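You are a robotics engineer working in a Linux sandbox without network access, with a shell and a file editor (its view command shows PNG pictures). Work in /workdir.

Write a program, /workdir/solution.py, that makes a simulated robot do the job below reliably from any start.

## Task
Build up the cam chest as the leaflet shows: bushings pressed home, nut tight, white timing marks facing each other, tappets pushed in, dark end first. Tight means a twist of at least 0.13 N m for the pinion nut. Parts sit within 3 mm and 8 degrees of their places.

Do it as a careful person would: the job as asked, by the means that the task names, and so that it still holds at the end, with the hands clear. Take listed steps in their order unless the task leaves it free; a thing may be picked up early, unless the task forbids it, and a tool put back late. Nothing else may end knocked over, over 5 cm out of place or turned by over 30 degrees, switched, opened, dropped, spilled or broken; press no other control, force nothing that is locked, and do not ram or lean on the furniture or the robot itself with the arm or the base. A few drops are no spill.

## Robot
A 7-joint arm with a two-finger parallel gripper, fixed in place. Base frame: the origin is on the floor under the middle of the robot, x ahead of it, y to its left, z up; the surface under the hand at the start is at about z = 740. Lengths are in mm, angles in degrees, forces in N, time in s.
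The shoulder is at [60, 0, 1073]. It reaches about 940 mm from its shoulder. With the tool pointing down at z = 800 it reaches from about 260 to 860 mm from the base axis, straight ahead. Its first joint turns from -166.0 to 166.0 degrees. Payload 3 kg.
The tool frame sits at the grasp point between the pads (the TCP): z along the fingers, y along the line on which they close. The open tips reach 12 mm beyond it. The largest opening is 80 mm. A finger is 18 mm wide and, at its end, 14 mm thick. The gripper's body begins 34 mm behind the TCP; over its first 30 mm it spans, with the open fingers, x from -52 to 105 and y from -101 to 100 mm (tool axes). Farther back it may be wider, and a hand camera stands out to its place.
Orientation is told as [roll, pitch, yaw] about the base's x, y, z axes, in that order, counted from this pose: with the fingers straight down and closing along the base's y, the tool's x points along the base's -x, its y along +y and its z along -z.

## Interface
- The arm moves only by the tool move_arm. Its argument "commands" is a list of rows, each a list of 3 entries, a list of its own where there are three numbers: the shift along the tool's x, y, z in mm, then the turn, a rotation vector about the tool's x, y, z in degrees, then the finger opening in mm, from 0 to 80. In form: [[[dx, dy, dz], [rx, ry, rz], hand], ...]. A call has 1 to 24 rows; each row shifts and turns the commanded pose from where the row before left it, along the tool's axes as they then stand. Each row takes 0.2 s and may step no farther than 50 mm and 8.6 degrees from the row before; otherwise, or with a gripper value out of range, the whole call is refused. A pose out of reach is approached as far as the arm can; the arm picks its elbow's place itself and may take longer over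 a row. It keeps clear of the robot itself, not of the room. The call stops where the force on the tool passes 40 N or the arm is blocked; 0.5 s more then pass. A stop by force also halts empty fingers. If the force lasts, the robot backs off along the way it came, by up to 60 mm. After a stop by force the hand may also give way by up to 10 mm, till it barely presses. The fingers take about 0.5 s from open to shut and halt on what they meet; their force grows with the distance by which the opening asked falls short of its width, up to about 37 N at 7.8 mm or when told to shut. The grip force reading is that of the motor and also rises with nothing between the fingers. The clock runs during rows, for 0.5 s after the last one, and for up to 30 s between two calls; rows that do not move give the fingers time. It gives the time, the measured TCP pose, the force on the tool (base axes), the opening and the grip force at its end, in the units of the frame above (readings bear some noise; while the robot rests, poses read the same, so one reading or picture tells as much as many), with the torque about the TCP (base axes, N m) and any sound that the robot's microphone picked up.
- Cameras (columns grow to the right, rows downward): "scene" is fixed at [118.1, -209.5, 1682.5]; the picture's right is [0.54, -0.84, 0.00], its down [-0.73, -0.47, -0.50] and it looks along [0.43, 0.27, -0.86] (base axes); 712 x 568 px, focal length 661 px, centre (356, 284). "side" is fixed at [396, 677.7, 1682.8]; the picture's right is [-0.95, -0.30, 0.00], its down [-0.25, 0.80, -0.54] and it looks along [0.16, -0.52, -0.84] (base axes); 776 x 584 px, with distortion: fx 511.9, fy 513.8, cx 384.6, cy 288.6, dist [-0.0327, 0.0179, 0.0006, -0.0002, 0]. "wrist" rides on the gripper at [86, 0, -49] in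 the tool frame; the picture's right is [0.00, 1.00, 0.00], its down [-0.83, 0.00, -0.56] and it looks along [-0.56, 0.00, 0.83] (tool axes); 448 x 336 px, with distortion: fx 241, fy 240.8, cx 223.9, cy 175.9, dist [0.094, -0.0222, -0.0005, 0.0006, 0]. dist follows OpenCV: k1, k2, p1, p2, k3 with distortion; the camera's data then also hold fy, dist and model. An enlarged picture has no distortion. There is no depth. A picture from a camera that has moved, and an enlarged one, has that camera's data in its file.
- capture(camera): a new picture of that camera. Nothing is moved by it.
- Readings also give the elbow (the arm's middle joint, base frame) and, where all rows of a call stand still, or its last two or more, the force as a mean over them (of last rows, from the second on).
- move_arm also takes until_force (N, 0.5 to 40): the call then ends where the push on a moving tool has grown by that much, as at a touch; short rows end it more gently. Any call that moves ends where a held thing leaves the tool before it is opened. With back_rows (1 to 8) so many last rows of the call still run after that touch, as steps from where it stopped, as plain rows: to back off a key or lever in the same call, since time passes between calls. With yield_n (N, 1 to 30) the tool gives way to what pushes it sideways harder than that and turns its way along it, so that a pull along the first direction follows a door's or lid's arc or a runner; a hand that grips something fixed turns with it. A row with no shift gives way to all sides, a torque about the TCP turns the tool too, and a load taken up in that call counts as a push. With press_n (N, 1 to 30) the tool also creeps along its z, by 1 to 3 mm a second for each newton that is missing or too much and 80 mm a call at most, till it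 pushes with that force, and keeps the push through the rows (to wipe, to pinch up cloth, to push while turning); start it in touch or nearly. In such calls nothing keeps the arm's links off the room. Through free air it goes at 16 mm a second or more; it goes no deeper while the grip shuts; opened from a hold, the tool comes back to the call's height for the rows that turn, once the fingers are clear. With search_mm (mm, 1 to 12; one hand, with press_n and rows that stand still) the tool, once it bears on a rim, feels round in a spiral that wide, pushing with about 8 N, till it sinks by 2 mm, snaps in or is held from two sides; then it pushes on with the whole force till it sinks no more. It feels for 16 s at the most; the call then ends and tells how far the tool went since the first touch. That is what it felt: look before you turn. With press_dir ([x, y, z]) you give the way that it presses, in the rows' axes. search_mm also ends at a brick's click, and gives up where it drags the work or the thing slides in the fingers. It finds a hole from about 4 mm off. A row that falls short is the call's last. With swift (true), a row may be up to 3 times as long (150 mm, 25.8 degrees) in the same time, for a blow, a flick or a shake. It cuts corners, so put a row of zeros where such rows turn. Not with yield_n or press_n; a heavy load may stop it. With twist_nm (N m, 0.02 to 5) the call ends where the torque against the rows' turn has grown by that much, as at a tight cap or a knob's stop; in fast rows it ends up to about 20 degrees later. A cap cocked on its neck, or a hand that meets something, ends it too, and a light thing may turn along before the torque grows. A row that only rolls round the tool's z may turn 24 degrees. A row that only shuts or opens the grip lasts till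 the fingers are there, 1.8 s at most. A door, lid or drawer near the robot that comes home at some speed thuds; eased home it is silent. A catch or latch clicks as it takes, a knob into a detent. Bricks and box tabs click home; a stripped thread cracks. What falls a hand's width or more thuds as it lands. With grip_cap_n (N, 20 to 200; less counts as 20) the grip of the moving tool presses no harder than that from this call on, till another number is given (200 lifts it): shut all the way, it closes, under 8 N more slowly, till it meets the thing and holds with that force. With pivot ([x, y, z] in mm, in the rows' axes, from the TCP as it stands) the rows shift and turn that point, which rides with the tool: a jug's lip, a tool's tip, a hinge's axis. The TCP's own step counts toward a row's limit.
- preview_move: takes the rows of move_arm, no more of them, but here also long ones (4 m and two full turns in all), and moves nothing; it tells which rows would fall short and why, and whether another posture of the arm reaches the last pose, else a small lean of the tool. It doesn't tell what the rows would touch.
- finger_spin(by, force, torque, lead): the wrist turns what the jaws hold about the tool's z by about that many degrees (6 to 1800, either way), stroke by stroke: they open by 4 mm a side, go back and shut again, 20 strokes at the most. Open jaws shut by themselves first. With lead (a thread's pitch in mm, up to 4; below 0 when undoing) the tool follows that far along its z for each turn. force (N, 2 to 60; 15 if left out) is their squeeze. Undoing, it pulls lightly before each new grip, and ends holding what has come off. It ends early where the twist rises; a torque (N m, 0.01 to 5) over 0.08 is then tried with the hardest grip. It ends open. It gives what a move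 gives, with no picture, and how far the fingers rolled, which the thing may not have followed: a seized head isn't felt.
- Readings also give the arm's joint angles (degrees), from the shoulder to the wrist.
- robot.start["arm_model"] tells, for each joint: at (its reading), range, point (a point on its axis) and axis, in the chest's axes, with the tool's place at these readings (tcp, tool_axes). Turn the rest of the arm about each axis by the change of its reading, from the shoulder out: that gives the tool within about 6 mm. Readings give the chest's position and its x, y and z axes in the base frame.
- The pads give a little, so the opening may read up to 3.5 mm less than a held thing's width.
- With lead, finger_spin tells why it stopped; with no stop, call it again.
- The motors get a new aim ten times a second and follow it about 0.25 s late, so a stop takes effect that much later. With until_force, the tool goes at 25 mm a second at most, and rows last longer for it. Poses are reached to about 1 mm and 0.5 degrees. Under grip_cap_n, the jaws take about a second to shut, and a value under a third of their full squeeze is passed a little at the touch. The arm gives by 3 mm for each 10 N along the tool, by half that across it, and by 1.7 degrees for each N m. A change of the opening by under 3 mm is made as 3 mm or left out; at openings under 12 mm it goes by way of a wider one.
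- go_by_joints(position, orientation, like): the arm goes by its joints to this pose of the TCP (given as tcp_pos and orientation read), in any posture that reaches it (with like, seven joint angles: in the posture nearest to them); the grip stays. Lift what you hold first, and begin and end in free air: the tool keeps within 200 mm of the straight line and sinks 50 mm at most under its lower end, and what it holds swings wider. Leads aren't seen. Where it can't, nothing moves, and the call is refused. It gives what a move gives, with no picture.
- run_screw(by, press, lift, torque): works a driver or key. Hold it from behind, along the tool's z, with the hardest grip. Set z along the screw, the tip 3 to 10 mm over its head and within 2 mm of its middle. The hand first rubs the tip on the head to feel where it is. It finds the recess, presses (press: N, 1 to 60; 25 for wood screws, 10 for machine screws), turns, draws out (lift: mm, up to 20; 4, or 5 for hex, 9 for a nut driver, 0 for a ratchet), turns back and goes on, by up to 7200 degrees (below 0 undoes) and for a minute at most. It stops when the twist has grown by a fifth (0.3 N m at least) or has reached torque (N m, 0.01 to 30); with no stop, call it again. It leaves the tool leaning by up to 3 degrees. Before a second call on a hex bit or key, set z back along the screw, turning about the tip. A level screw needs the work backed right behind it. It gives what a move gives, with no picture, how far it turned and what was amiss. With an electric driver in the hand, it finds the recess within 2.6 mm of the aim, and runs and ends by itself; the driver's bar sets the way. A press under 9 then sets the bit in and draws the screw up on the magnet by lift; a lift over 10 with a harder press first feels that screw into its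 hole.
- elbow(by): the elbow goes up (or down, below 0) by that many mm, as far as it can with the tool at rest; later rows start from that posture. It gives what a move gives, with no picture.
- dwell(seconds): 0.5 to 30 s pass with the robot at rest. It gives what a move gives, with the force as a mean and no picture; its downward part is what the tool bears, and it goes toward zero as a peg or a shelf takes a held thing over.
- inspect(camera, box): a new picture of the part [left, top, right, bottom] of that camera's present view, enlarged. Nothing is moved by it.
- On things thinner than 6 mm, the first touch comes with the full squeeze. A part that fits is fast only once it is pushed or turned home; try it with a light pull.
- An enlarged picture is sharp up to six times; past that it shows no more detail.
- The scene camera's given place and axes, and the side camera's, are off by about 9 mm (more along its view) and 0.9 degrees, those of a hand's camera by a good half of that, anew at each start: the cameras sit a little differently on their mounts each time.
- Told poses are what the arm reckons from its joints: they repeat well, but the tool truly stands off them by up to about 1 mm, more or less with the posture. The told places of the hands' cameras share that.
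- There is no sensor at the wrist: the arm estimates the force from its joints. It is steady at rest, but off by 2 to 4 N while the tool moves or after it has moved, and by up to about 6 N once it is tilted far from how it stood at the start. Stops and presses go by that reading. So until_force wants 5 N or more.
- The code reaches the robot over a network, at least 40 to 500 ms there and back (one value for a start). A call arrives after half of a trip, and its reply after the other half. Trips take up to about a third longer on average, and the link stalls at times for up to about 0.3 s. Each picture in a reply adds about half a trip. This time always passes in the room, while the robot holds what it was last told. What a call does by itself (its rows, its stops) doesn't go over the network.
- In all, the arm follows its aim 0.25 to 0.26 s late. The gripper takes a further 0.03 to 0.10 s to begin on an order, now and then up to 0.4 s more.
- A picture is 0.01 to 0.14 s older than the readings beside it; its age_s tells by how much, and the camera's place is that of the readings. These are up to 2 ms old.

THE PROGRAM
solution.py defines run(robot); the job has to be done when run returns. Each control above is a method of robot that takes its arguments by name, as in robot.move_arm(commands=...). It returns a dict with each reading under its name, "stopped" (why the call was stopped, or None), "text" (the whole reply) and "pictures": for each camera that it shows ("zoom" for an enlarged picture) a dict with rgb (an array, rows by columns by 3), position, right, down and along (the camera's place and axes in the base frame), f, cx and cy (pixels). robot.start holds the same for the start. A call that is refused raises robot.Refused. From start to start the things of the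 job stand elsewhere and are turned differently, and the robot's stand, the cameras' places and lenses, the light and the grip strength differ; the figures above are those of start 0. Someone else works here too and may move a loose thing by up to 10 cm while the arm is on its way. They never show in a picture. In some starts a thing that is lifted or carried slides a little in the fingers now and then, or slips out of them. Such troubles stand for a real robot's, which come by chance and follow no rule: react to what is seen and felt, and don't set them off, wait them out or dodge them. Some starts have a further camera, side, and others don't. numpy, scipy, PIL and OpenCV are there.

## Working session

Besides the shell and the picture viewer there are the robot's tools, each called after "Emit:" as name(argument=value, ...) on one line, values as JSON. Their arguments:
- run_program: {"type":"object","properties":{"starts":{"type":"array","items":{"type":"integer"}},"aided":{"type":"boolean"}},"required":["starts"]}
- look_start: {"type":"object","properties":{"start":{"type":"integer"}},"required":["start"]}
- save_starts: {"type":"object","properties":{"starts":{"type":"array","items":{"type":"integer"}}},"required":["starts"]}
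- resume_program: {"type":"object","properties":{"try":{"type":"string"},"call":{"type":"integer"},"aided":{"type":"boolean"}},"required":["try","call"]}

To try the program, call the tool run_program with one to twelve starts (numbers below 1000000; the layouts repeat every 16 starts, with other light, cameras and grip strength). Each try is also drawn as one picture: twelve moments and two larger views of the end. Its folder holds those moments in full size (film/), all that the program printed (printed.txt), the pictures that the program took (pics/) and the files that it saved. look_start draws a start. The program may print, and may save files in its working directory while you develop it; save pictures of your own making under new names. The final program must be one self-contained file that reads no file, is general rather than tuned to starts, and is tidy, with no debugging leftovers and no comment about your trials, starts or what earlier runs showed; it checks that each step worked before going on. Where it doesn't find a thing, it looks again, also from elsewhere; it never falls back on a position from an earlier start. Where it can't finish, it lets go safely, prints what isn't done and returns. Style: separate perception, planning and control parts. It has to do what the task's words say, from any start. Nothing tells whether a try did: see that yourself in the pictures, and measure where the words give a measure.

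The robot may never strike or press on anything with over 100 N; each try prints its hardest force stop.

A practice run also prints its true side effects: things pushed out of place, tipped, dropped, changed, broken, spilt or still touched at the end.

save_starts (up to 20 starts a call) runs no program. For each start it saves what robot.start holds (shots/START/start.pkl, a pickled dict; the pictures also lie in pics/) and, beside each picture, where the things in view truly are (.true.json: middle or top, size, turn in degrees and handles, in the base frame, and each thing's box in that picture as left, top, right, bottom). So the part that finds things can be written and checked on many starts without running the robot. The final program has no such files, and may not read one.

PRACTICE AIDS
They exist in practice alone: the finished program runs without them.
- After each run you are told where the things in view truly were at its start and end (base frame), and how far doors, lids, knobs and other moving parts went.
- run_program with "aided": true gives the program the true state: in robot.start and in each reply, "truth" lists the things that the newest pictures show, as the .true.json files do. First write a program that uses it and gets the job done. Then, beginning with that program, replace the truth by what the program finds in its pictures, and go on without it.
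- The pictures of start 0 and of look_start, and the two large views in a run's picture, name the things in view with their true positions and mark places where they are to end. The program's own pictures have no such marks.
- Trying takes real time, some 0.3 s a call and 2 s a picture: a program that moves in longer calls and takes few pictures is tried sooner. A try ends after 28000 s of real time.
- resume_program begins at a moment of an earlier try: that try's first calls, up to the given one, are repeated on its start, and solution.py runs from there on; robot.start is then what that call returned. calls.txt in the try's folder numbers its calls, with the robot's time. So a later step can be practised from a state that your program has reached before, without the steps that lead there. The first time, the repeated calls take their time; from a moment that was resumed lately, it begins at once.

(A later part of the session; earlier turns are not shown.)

View /workdir/pics/t.png

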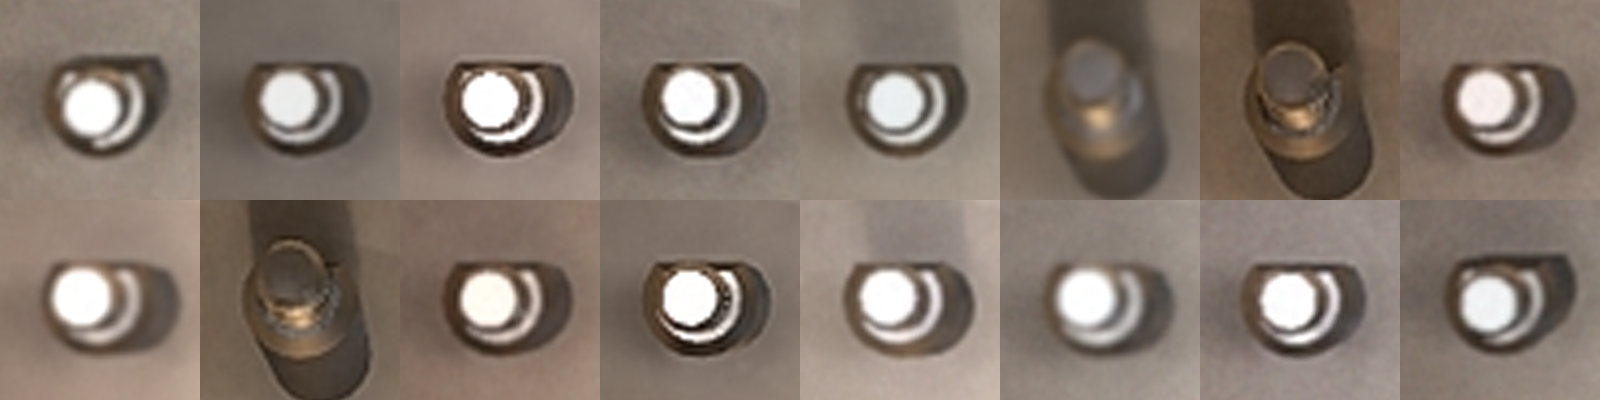

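```bash
cd /workdir; ls; wc -l src/* dev/*.py
```

```text
dev
pics
runs
shots
solution.py
src
start0
  167 src/a_geometry.py
  279 src/b_drawings.py
  422 src/c_perception.py
   48 dev/base0.py
   61 dev/ctl0.py
   29 dev/lib.py
   11 dev/m1.py
   15 dev/m10.py
   35 dev/m2.py
   40 dev/m3.py
   32 dev/m4.py
   25 dev/m5.py
   41 dev/m6.py
   33 dev/m7.py
   13 dev/m8.py
   23 dev/m9.py
   80 dev/meas.py
   18 dev/mont.py
    8 dev/t1.py
   23 dev/t10.py
    9 dev/t11.py
   12 dev/t12.py
    8 dev/t13.py
   14 dev/t14.py
    7 dev/t2.py
    6 dev/t3.py
   25 dev/t4.py
   17 dev/t5.py
   10 dev/t6.py
   11 dev/t7.py
   35 dev/t8.py
   21 dev/t9.py
    4 dev/v1.py
    5 dev/v2.py
    5 dev/v3.py
   21 dev/x_1.py
   10 dev/x_survey.py
 1623 total
```

```bash
cd /workdir; cat src/a_geometry.py src/b_drawings.py
```

```text
"""Builds up the cam chest: bushings, worm, pinion, nut, cam gears, shims and tappets.

The file has five parts: geometry, the drawings of the parts, perception, planning and control;
the job at its end puts them together. Lengths are in mm, angles in degrees, forces in N.
"""
import itertools
from dataclasses import dataclass, field
from functools import cached_property

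import cv2
import numpy as np
from scipy import ndimage
from scipy.optimize import least_squares
from scipy.spatial.transform import Rotation

# ======================================================================================
# Geometry
# ======================================================================================

EX, EY, EZ = np.eye(3)
DOWN = np.diag([-1.0, 1.0, -1.0])


def vec(*values):
    return np.array(values, float)


def norm(v):
    return np.linalg.norm(v, axis=-1)


def unit(v):
    v = np.asarray(v, float)
    return v / np.maximum(norm(v), 1e-12)[..., None]


def wrap(angle, period=360.0):
    return (angle + period / 2) % period - period / 2


def heading(v):
    return float(np.degrees(np.arctan2(v[1], v[0])))


def level(angle):
    """The level unit vector with that heading."""
    a = np.radians(angle)
    return np.stack([np.cos(a), np.sin(a), np.zeros_like(a)], -1)


def angle_between(a, b):
    return float(np.degrees(np.arccos(np.clip(unit(a) @ unit(b), -1, 1))))


def turn(rotvec):
    """The matrix of a rotation vector in degrees."""
    return cv2.Rodrigues(np.radians(np.asarray(rotvec, float)))[0]


def turn_of(matrix):
    return Rotation.from_matrix(matrix).as_rotvec(degrees=True)


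def yawed(angle):
    return turn(angle * EZ)


def swing(a, b):
    """The smallest rotation that takes direction a to direction b."""
    axis = np.cross(a, b)
    if norm(axis) < 1e-9:
        axis = np.cross(a, EX if abs(a[0]) < 0.9 else EY)
    return turn(unit(axis) * angle_between(a, b))


class Pose:
    """A place p and axes R (as columns)."""

    def __init__(self, p=(0, 0, 0), R=np.eye(3)):
        self.p, self.R = np.array(p, float), np.array(R, float)

    def __matmul__(self, other):
        if isinstance(other, Pose):
            return Pose(self @ other.p, self.R @ other.R)
        return np.asarray(other, float) @ self.R.T + self.p

    def inverse(self):
        return Pose(-self.p @ self.R, self.R.T)

    def local(self, points):
        return (np.asarray(points, float) - self.p) @ self.R

    def shifted(self, by):
        return Pose(self.p + by, self.R)

    def raised(self, by):
        return self.shifted(by * EZ)

    def turned(self, rotation, about):
        return Pose(about + rotation @ (self.p - about), rotation @ self.R)

    def towards(self, other, share):
        return Pose(self.p + share * (other.p - self.p),
                    self.R @ turn(share * turn_of(self.R.T @ other.R)))

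    @property
    def axis(self):
        return self.R[:, 2]

    @property
    def yaw(self):
        return heading(swing(self.axis, EZ) @ self.R[:, 0])


def hand_down(place, yaw):
    """The tool's pose with the fingers straight down."""
    return Pose(place, yawed(yaw) @ DOWN)


class Kinematics:
    """The arm's joints, for choosing poses that it reaches with its elbow up."""

    def __init__(self, start):
        model = start["arm_model"]
        chest = Pose(start["chest position"], np.array(start["chest axes"]).T)
        self.at = np.array(model["at"], float)
        self.low, self.high = np.array(model["range"], float).T
        self.points = chest @ model["point"]
        self.axes = unit(np.array(model["axis"]) @ chest.R.T)
        self.tool = chest @ Pose(model["tcp"], Rotation.from_matrix(np.array(model["tool_axes"]).T).as_matrix())
        self.shoulder = self.points[0]

    def forward(self, joints):
        """The tool's pose, and a point and the direction of each joint's axis."""
        R, p = np.eye(3), np.zeros(3)
        points, axes = np.empty((7, 3)), np.empty((7, 3))
        for i, change in enumerate(joints - self.at):
            points[i], axes[i] = R @ self.points[i] + p, R @ self.axes[i]
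            R = R @ turn(self.axes[i] * change)
            p = points[i] - R @ self.points[i]
        return Pose(p, R) @ self.tool, points, axes

    def solve(self, pose, seed=None):
        """Joint angles for a pose: the nearest to a seed, else with the elbow up. None if out of reach."""
        pull = vec(0, 0, 0.5, 0, 0.05, 0, 0) if seed is None else np.zeros(7)
        if seed is None:
            bearing = heading(pose.p - 200 * pose.axis - self.shoulder)
            roll = heading(swing(pose.axis, -EZ) @ -pose.R[:, 0])
            seed = vec(bearing, 20, 0, 115, 0, 45, bearing - roll)
        joints = np.array(seed, float)
        for count in range(24):
            now, points, axes = self.forward(joints)
            error = np.r_[(pose.p - now.p) / 300, cv2.Rodrigues(pose.R @ now.R.T)[0].ravel()]
            if norm(error) < 3e-4:
                middle = (self.low + self.high) / 2
                return middle + wrap(joints - middle)
            J = np.c_[np.cross(axes, now.p - points) / 300, axes].T
            wish = -np.radians(joints) * pull * (count < 8)
            step = np.degrees(wish + J.T @ np.linalg.solve(J @ J.T + 1e-4 * np.eye(6), error - J @ wish))
            joints += step * min(1.0, 25 / np.abs(step).max())
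        return None

    def margin(self, joints):
        """Degrees left to the nearest joint stop or to a stretched elbow."""
        if joints is None:
            return -np.inf
        return min((joints - self.low).min(), (self.high - joints).min(), joints[3] - 38)


# ======================================================================================
# Drawings: the measures of the chest and the parts, and the edges that a camera sees of them
# ======================================================================================

def ring(centre, radius, ex=EX, ey=EY, spacing=1.5):
    """Points and tangents along a circle, as an array (n, 2, 3)."""
    count = max(12, int(2 * np.pi * radius / spacing))
    a = ((np.arange(count) + 0.5) * 2 * np.pi / count)[:, None]
    return np.stack([centre + radius * (np.cos(a) * ex + np.sin(a) * ey), np.cos(a) * ey - np.sin(a) * ex], 1)


def stroke(a, b, spacing=1.5):
    """Points and tangents along a straight edge."""
    a, b = np.asarray(a, float), np.asarray(b, float)
    count = max(2, int(norm(b - a) / spacing))
    share = ((np.arange(count) + 1) / (count + 1))[:, None]
    return np.stack([a + share * (b - a), np.tile(unit(b - a), (count, 1))], 1)


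def polygon(corners, spacing=1.5):
    return np.vstack([stroke(corners[i - 1], corners[i], spacing) for i in range(len(corners))])


def placed(edges, pose):
    return np.stack([pose @ edges[:, 0], edges[:, 1] @ pose.R.T], 1)


class Box:
    """A solid box between two corners, given in some frame."""

    def __init__(self, low, high, frame=Pose()):
        low, high = np.array(low, float), np.array(high, float)
        self.frame, self.half = frame @ Pose((low + high) / 2), np.abs(high - low) / 2

    def moved(self, pose):
        return Box(-self.half, self.half, pose @ self.frame)

    def distance(self, points):
        over = np.abs(self.frame.local(points)) - self.half
        return norm(np.maximum(over, 0)) + np.minimum(over.max(-1), 0)

    def hides(self, points, eye, grow=0.0):
        """Which points the box hides from the eye."""
        start = self.frame.local(points)
        way = self.frame.local(eye) - start + 1e-9
        a, b = (-self.half - grow - start) / way, (self.half + grow - start) / way
        enter, leave = np.minimum(a, b).max(-1), np.maximum(a, b).min(-1)
        return (enter < leave) & (leave > 0) & (enter < 1)

    def skin(self, spacing):
        """Points all over the box's faces."""
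        steps = [np.linspace(-h, h, int(np.ceil(2 * h / spacing)) + 1) for h in self.half]
        grid = np.stack(np.meshgrid(*steps), -1).reshape(-1, 3)
        return self.frame @ grid[(np.abs(grid) > self.half - 1e-6).any(1)]


class Tube:
    """A cylinder round the z axis of some frame. It can be seen through its bore, but not reached through."""

    def __init__(self, radius, low, high, bore=0.0, frame=Pose()):
        self.radius, self.low, self.high, self.bore, self.frame = radius, low, high, bore, frame

    def moved(self, pose):
        return Tube(self.radius, self.low, self.high, self.bore, pose @ self.frame)

    def distance(self, points):
        local = self.frame.local(points)
        out = norm(local[..., :2]) - self.radius
        over = np.maximum(self.low - local[..., 2], local[..., 2] - self.high)
        return np.hypot(np.maximum(out, 0), np.maximum(over, 0)) + np.minimum(np.maximum(out, over), 0)

    def hides(self, points, eye, grow=0.0):
        start = self.frame.local(points)
        way = self.frame.local(eye) - start + 1e-9
        ends = np.clip((vec(self.low - grow, self.high + grow) - start[:, 2:]) / way[:, 2:], 0, 1)
        enter, leave = ends.min(1), ends.max(1)
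        nearest = np.clip(-(start * way)[:, :2].sum(1) / (way * way)[:, :2].sum(1), enter, leave)
        radii = norm(start[:, :2] + np.stack([nearest, enter, leave])[..., None] * way[:, :2])
        return (enter < leave) & (radii[0] < self.radius + grow) & (radii.max(0) > self.bore - grow)

    def skin(self, spacing):
        levels = np.linspace(self.low, self.high, int(np.ceil((self.high - self.low) / spacing)) + 1)
        return self.frame @ np.vstack([ring(z * EZ, self.radius, spacing=spacing)[:, 0] for z in levels])


def unhidden(edges, eye, solids, grow=0.0):
    for solid in solids:
        edges = edges[~solid.hides(edges[:, 0], eye, grow)]
    return edges


def rectangle(low, high, height, spacing=1.5):
    return polygon([(low[0], low[1], height), (high[0], low[1], height),
                    (high[0], high[1], height), (low[0], high[1], height)], spacing)


def around(edges, angles):
    """Copies of the edges, turned about z."""
    return np.vstack([placed(edges, Pose(R=yawed(angle))) for angle in angles])


class Chest:
    """The cam chest. Its frame lies on the bench between the two middle bores, x towards the leaflet."""

    FLOOR, WALL_TOP, BLOCK_TOP, PLATE_TOP = 40.0, 71.8, 75.05, 12.6
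    BORE_RADIUS, GUIDE_HEIGHT, GUIDE_INNER, GUIDE_OUTER = 10.2, 56.3, 36.0, 60.0
    SEATS = {
        "red": Pose((21.32, 79.31, 0), yawed(-22.5)),
        "yellow": Pose((0, 27.85, 0), yawed(-22.5)),
        "green": Pose((0, -27.85, 0), yawed(22.5)),
        "blue": Pose((21.32, -79.31, 0), yawed(22.5)),
    }
    SHAFT = vec(41.36, 20.57, 0)
    BOSSES = [(22.6, -130.5), (66.0, -106.45), (102.93, 19.93), (66.3, 106.4), (22.6, 130.5)]
    WALL = [(-12, -122), (10, -129), (35, -127), (55, -117), (69, -101), (97, 9), (97, 32), (68, 103), (53, 117),
            (35, 126), (10, 128), (-12, 122)]

    def __init__(self):
        self.patches = {name: seat @ vec(-48, 0, self.BLOCK_TOP) for name, seat in self.SEATS.items()}
        self.solids = [Box((-self.GUIDE_OUTER, -24 * side, 0), (-self.GUIDE_INNER, 80 * side, self.BLOCK_TOP),
                           self.SEATS[name]) for name, side in (("yellow", 1), ("green", -1))]
        for a, b in itertools.pairwise(np.array(self.WALL, float)):
            frame = Pose((*a, 0), yawed(heading(b - a)))
            self.solids.append(Box((-1, -5, 0), (norm(b - a) + 1, 4, self.WALL_TOP), frame))
        self.solids += [Tube(7, 0, self.WALL_TOP, frame=Pose((x, y, 0))) for x, y in self.BOSSES]
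        self.solids += [tube.moved(Pose(self.SHAFT)) for tube in SHAFT.solids]
        self.screens = list(self.solids)
        self.solids += [Box((-75, -149, 0), (115, 149, self.PLATE_TOP)), Box((-58, -40, 0), (85, 40, self.FLOOR)),
                        Box((-20, -110, 0), (60, 110, self.FLOOR))]
        self.solids += [Tube(7, 0, 17.5, frame=Pose((x, y, 0))) for x in (-62, 103) for y in (-137, 137)]
        patch = rectangle((-55, -7), (-41, 7), self.BLOCK_TOP)
        self.top = np.vstack([placed(patch, seat) for seat in self.SEATS.values()]
                             + [ring(vec(x, y, self.WALL_TOP), 2.45, spacing=0.5) for x, y in self.BOSSES[1:-1]])

    def edges(self, eye):
        return np.vstack([self.top, ring(self.SHAFT + SHAFT.length * EZ, 2.95, spacing=0.5)])


@dataclass(eq=False)
class Kind:
    """A sort of part. All are round: z runs along the axis, up from the end that goes in first.

    A part that is fitted and timed has the chest's x and y axes.
    """

    name: str
    solids: list
    rings: list
    flanks: list
    face: tuple
    details: np.ndarray = field(default_factory=lambda: np.zeros((0, 2, 3)))
    spins: tuple = (0,)
    tilts: tuple = (0,)
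    colour: str = ""
    marks: tuple = ()
    mark_radii: tuple = ()
    reversible: bool = False

    def __post_init__(self):
        self.length = max(tube.high for tube in self.solids)
        self.radius = max(tube.radius for tube in self.solids)
        self.middle = self.length / 2 * EZ
        self.lines = np.vstack([self.details] + [ring(z * EZ, radius) for radius, z in self.rings])

    def edges(self, eye):
        """The edges and outlines that can be seen from there."""
        lines = [self.lines]
        for radius, low, high in self.flanks:
            aside = np.degrees(np.arccos(min(1.0, radius / (norm(eye[:2]) + 1e-9))))
            if angle_between(eye - self.middle, EZ * np.sign(eye[2])) > 20:
                lines += [stroke(foot + low * EZ, foot + high * EZ) for foot in radius * level(heading(eye) + vec(aside, -aside))]
        return unhidden(np.vstack(lines), eye, self.solids, -0.15)

    def lowest(self, R):
        """The height of the part's lowest point over its origin when it has these axes."""
        return min(z * R[2, 2] - tube.radius * norm(R[:2, 2]) for tube in self.solids for z in (tube.low, tube.high))


@dataclass(eq=False)
class Thing:
    """A part or a fixture, and where it is."""

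    kind: object
    pose: Pose

    @property
    def middle(self):
        return self.pose @ self.kind.middle

    @property
    def solids(self):
        return [solid.moved(self.pose) for solid in self.kind.solids]


def cam_gear(colour, marks):
    return Kind(f"{colour} cam gear",
                solids=[Tube(7.15, 0, 17), Tube(12.5, 17, 35), Tube(24.3, 40, 50), Tube(29.5, 42, 47), Tube(8.05, 50, 70.1),
                       Tube(6.9, 70.1, 72.1)],
                rings=[(7.15, 1.5), (24.3, 40), (24.3, 50), (19.67, 50), (8.05, 50), (8.05, 70.1), (6.18, 72.1)],
                flanks=[(7.15, 1.5, 17), (8.05, 50, 70)], face=(13, 50),
                details=around(rectangle((15.5, -2.15), (24.87, 2.15), 50.27), marks),
                tilts=(0, 60, 35, 135), colour=colour, marks=marks, mark_radii=(17, 18.5, 21, 23))


SHAFT = Kind("shaft", solids=[Tube(7, 0, 78.5), Tube(4, 78.5, 92.3), Tube(2.95, 92.3, 94.4)],
             rings=[(2.95, 94.4)], flanks=[(4, 82, 92)], face=(2, 94.4),
             details=polygon([(4.9, -5.05, 40), (4.9, 5.05, 40), (4.9, 5.05, 78.6), (4.9, -5.05, 78.6)]))
GEARS = {"yellow": cam_gear("yellow", (-90, -10, 67.5)), "red": cam_gear("red", (-112.5,)),
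         "green": cam_gear("green", (90, -67.5)), "blue": cam_gear("blue", (112.5,))}
BUSHING = Kind("bushing", solids=[Tube(9.9, 0, 11.2, 7.4), Tube(12.85, 11.2, 18.45, 7.4), Tube(12.85, 18.45, 20, 8.5)],
               rings=[(7.4, 0), (9.9, 0.6), (12.85, 11.2), (12.85, 20), (8.53, 20), (7.4, 18.45)],
               flanks=[(9.9, 0.6, 11.2), (12.85, 11.2, 20)], face=(10.7, 20), tilts=(0, 78, 180, 30), colour="bronze")
WORM = Kind("worm", solids=[Tube(11.9, 0, 31, 8.4), Tube(13.2, 7, 24, 8.4)],
            rings=[(8.41, 0), (11.9, 0), (11.9, 31), (8.41, 31), (7.44, 29.8), (7.44, 1.2)],
            flanks=[(11.9, 0, 5), (11.9, 26, 31)], face=(10.1, 31), tilts=(0, 90, 22, 68), colour="steel", reversible=True)
PINION = Kind("pinion", solids=[Tube(10.4, 0, 10, 7.5), Tube(16, 1.5, 8.5, 7.5)], rings=[(10.41, 10)], flanks=[], face=(9, 10),
              details=np.vstack([
                  around(np.vstack([stroke((12.8, 1.55 * side, 8.5), (16, 0.35 * side, 8.5)) for side in (1, -1)]),
                         170 + np.arange(11) * 360 / 11),
                  around(rectangle((7.94, -1.13), (15.73, 1.13), 10.2, 1.0), [170]),
                  stroke((4.8, -5.8, 10), (4.8, 5.8, 10)),
                  [edge for edge in ring(10 * EZ, 7.53) if edge[0, 0] < 4.8]]),
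              spins=(0, 11, 22), tilts=(0, 20, 180), colour="steel", marks=(170,), mark_radii=(9, 11, 13, 14.5))
NUT = Kind("nut", solids=[Tube(8.2, 0, 11, 4.7), Tube(9.45, 5, 6, 8.2)], rings=[(4.76, 0), (4.76, 11)], flanks=[],
           face=(6.5, 11), details=np.vstack([polygon(9.45 * level(np.arange(6) * 60.0) + z * EZ) for z in (0, 11)]),
           spins=(0, 15, 30, 45), tilts=(0, 30, 90, 60), colour="steel", reversible=True)
SHIM = Kind("shim", solids=[Tube(13.39, 0, 3, 9.1)], rings=[(13.39, 0), (9.13, 0), (13.39, 3), (9.13, 3)], flanks=[],
            face=(11.2, 3), colour="brass", reversible=True)
TAPPET = Kind("tappet", solids=[Tube(7.5, 0, 8.7), Tube(9.75, 8.7, 66)],
              rings=[(7.5, 2), (9.75, 8.7), (9.75, 50.1), (9.75, 53.1), (9.75, 65)],
              flanks=[(7.5, 2, 8), (9.75, 8.7, 65)], face=(5, 66), tilts=(90,))


class Fixture:
    """Something that stands on the bench and must be left alone."""

    def __init__(self, name, solids, outline, more=()):
        self.name, self.solids, self.outline = name, solids, outline
        self.lines = np.vstack([outline, *more])

    def edges(self, eye):
        return self.lines


def tray(name, width, length, height, pegs=(), holes=()):
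    corner = vec(width, length) / 2
    solids = [Box((*-corner, 0), (*corner, height))] + [Tube(r, 0, top, frame=Pose((0, y, 0))) for y, r, top in pegs]
    outline = np.vstack([rectangle(-corner, corner, height, 3)] + [ring(vec(x, y, height), 7.6) for x, y in holes])
    return Fixture(name, solids, outline, [ring(vec(0, y, top), r, spacing=0.7) for y, r, top in pegs])


def leaflet():
    card = Pose((0, 0, 4.3), turn(28.4 * EY))
    sides = [placed(stroke((0, y, 0), (0, y, 200), 3), card) for y in (-210, 210)]
    return Fixture("leaflet", [Box((0, -211, -4), (6, 211, 300), card), Box((0, -211, 0), (160, 211, 6))],
                   placed(stroke((0, -210, 0), (0, 210, 0), 3), card), sides)


LEAFLET = leaflet()
GEAR_HOLES = list(itertools.product((-40, 40), (-45, 45)))
GEAR_TRAY = tray("gear tray", 140, 150, 21.8, holes=GEAR_HOLES)
BUSHING_TRAY = tray("bushing tray", 50, 190, 7.8, pegs=[(y, 4.3, 15) for y in (-69, -23, 23, 69)])
WORM_TRAY = tray("worm tray", 50, 190, 7.8, pegs=[(65, 3.4, 19), (0, 2.3, 15)])
SHIM_TRAY = tray("shim tray", 45, 190, 7.8)
CRADLES = [Pose((33, y, 28), turn(-90 * EY)) for y in (-69, -23, 23, 69)]
TAPPET_TRAY = Fixture("tappet tray", [Box((-36, -95, 0), (36, 95, 7.8))] + [Box((-24, y - 12, 0), (24, y + 12, 22)) for y in (-69, -23, 23, 69)],
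                      np.vstack([rectangle((-33, cradle.p[1] - 9.7), (24.3, cradle.p[1] + 9.7), 28, 2) for cradle in CRADLES]))

TOLD_CAMERA = Pose((86, 0, -48.7), np.array([[0, 1, 0], [-0.8268, 0, -0.5625], [-0.5625, 0, 0.8268]]).T)


def finger_boxes(opening):
    """The two fingers in the tool's frame: each is thin at its end and thicker at its root."""
    half = opening / 2
    return [box for side in (1, -1) for box in (
        Box((-9, side * half, -10), (9, side * (half + 14), 12)),
        Box((-10.5, side * (half + 1), -34), (10.5, side * (half + 26), -10)))]
```

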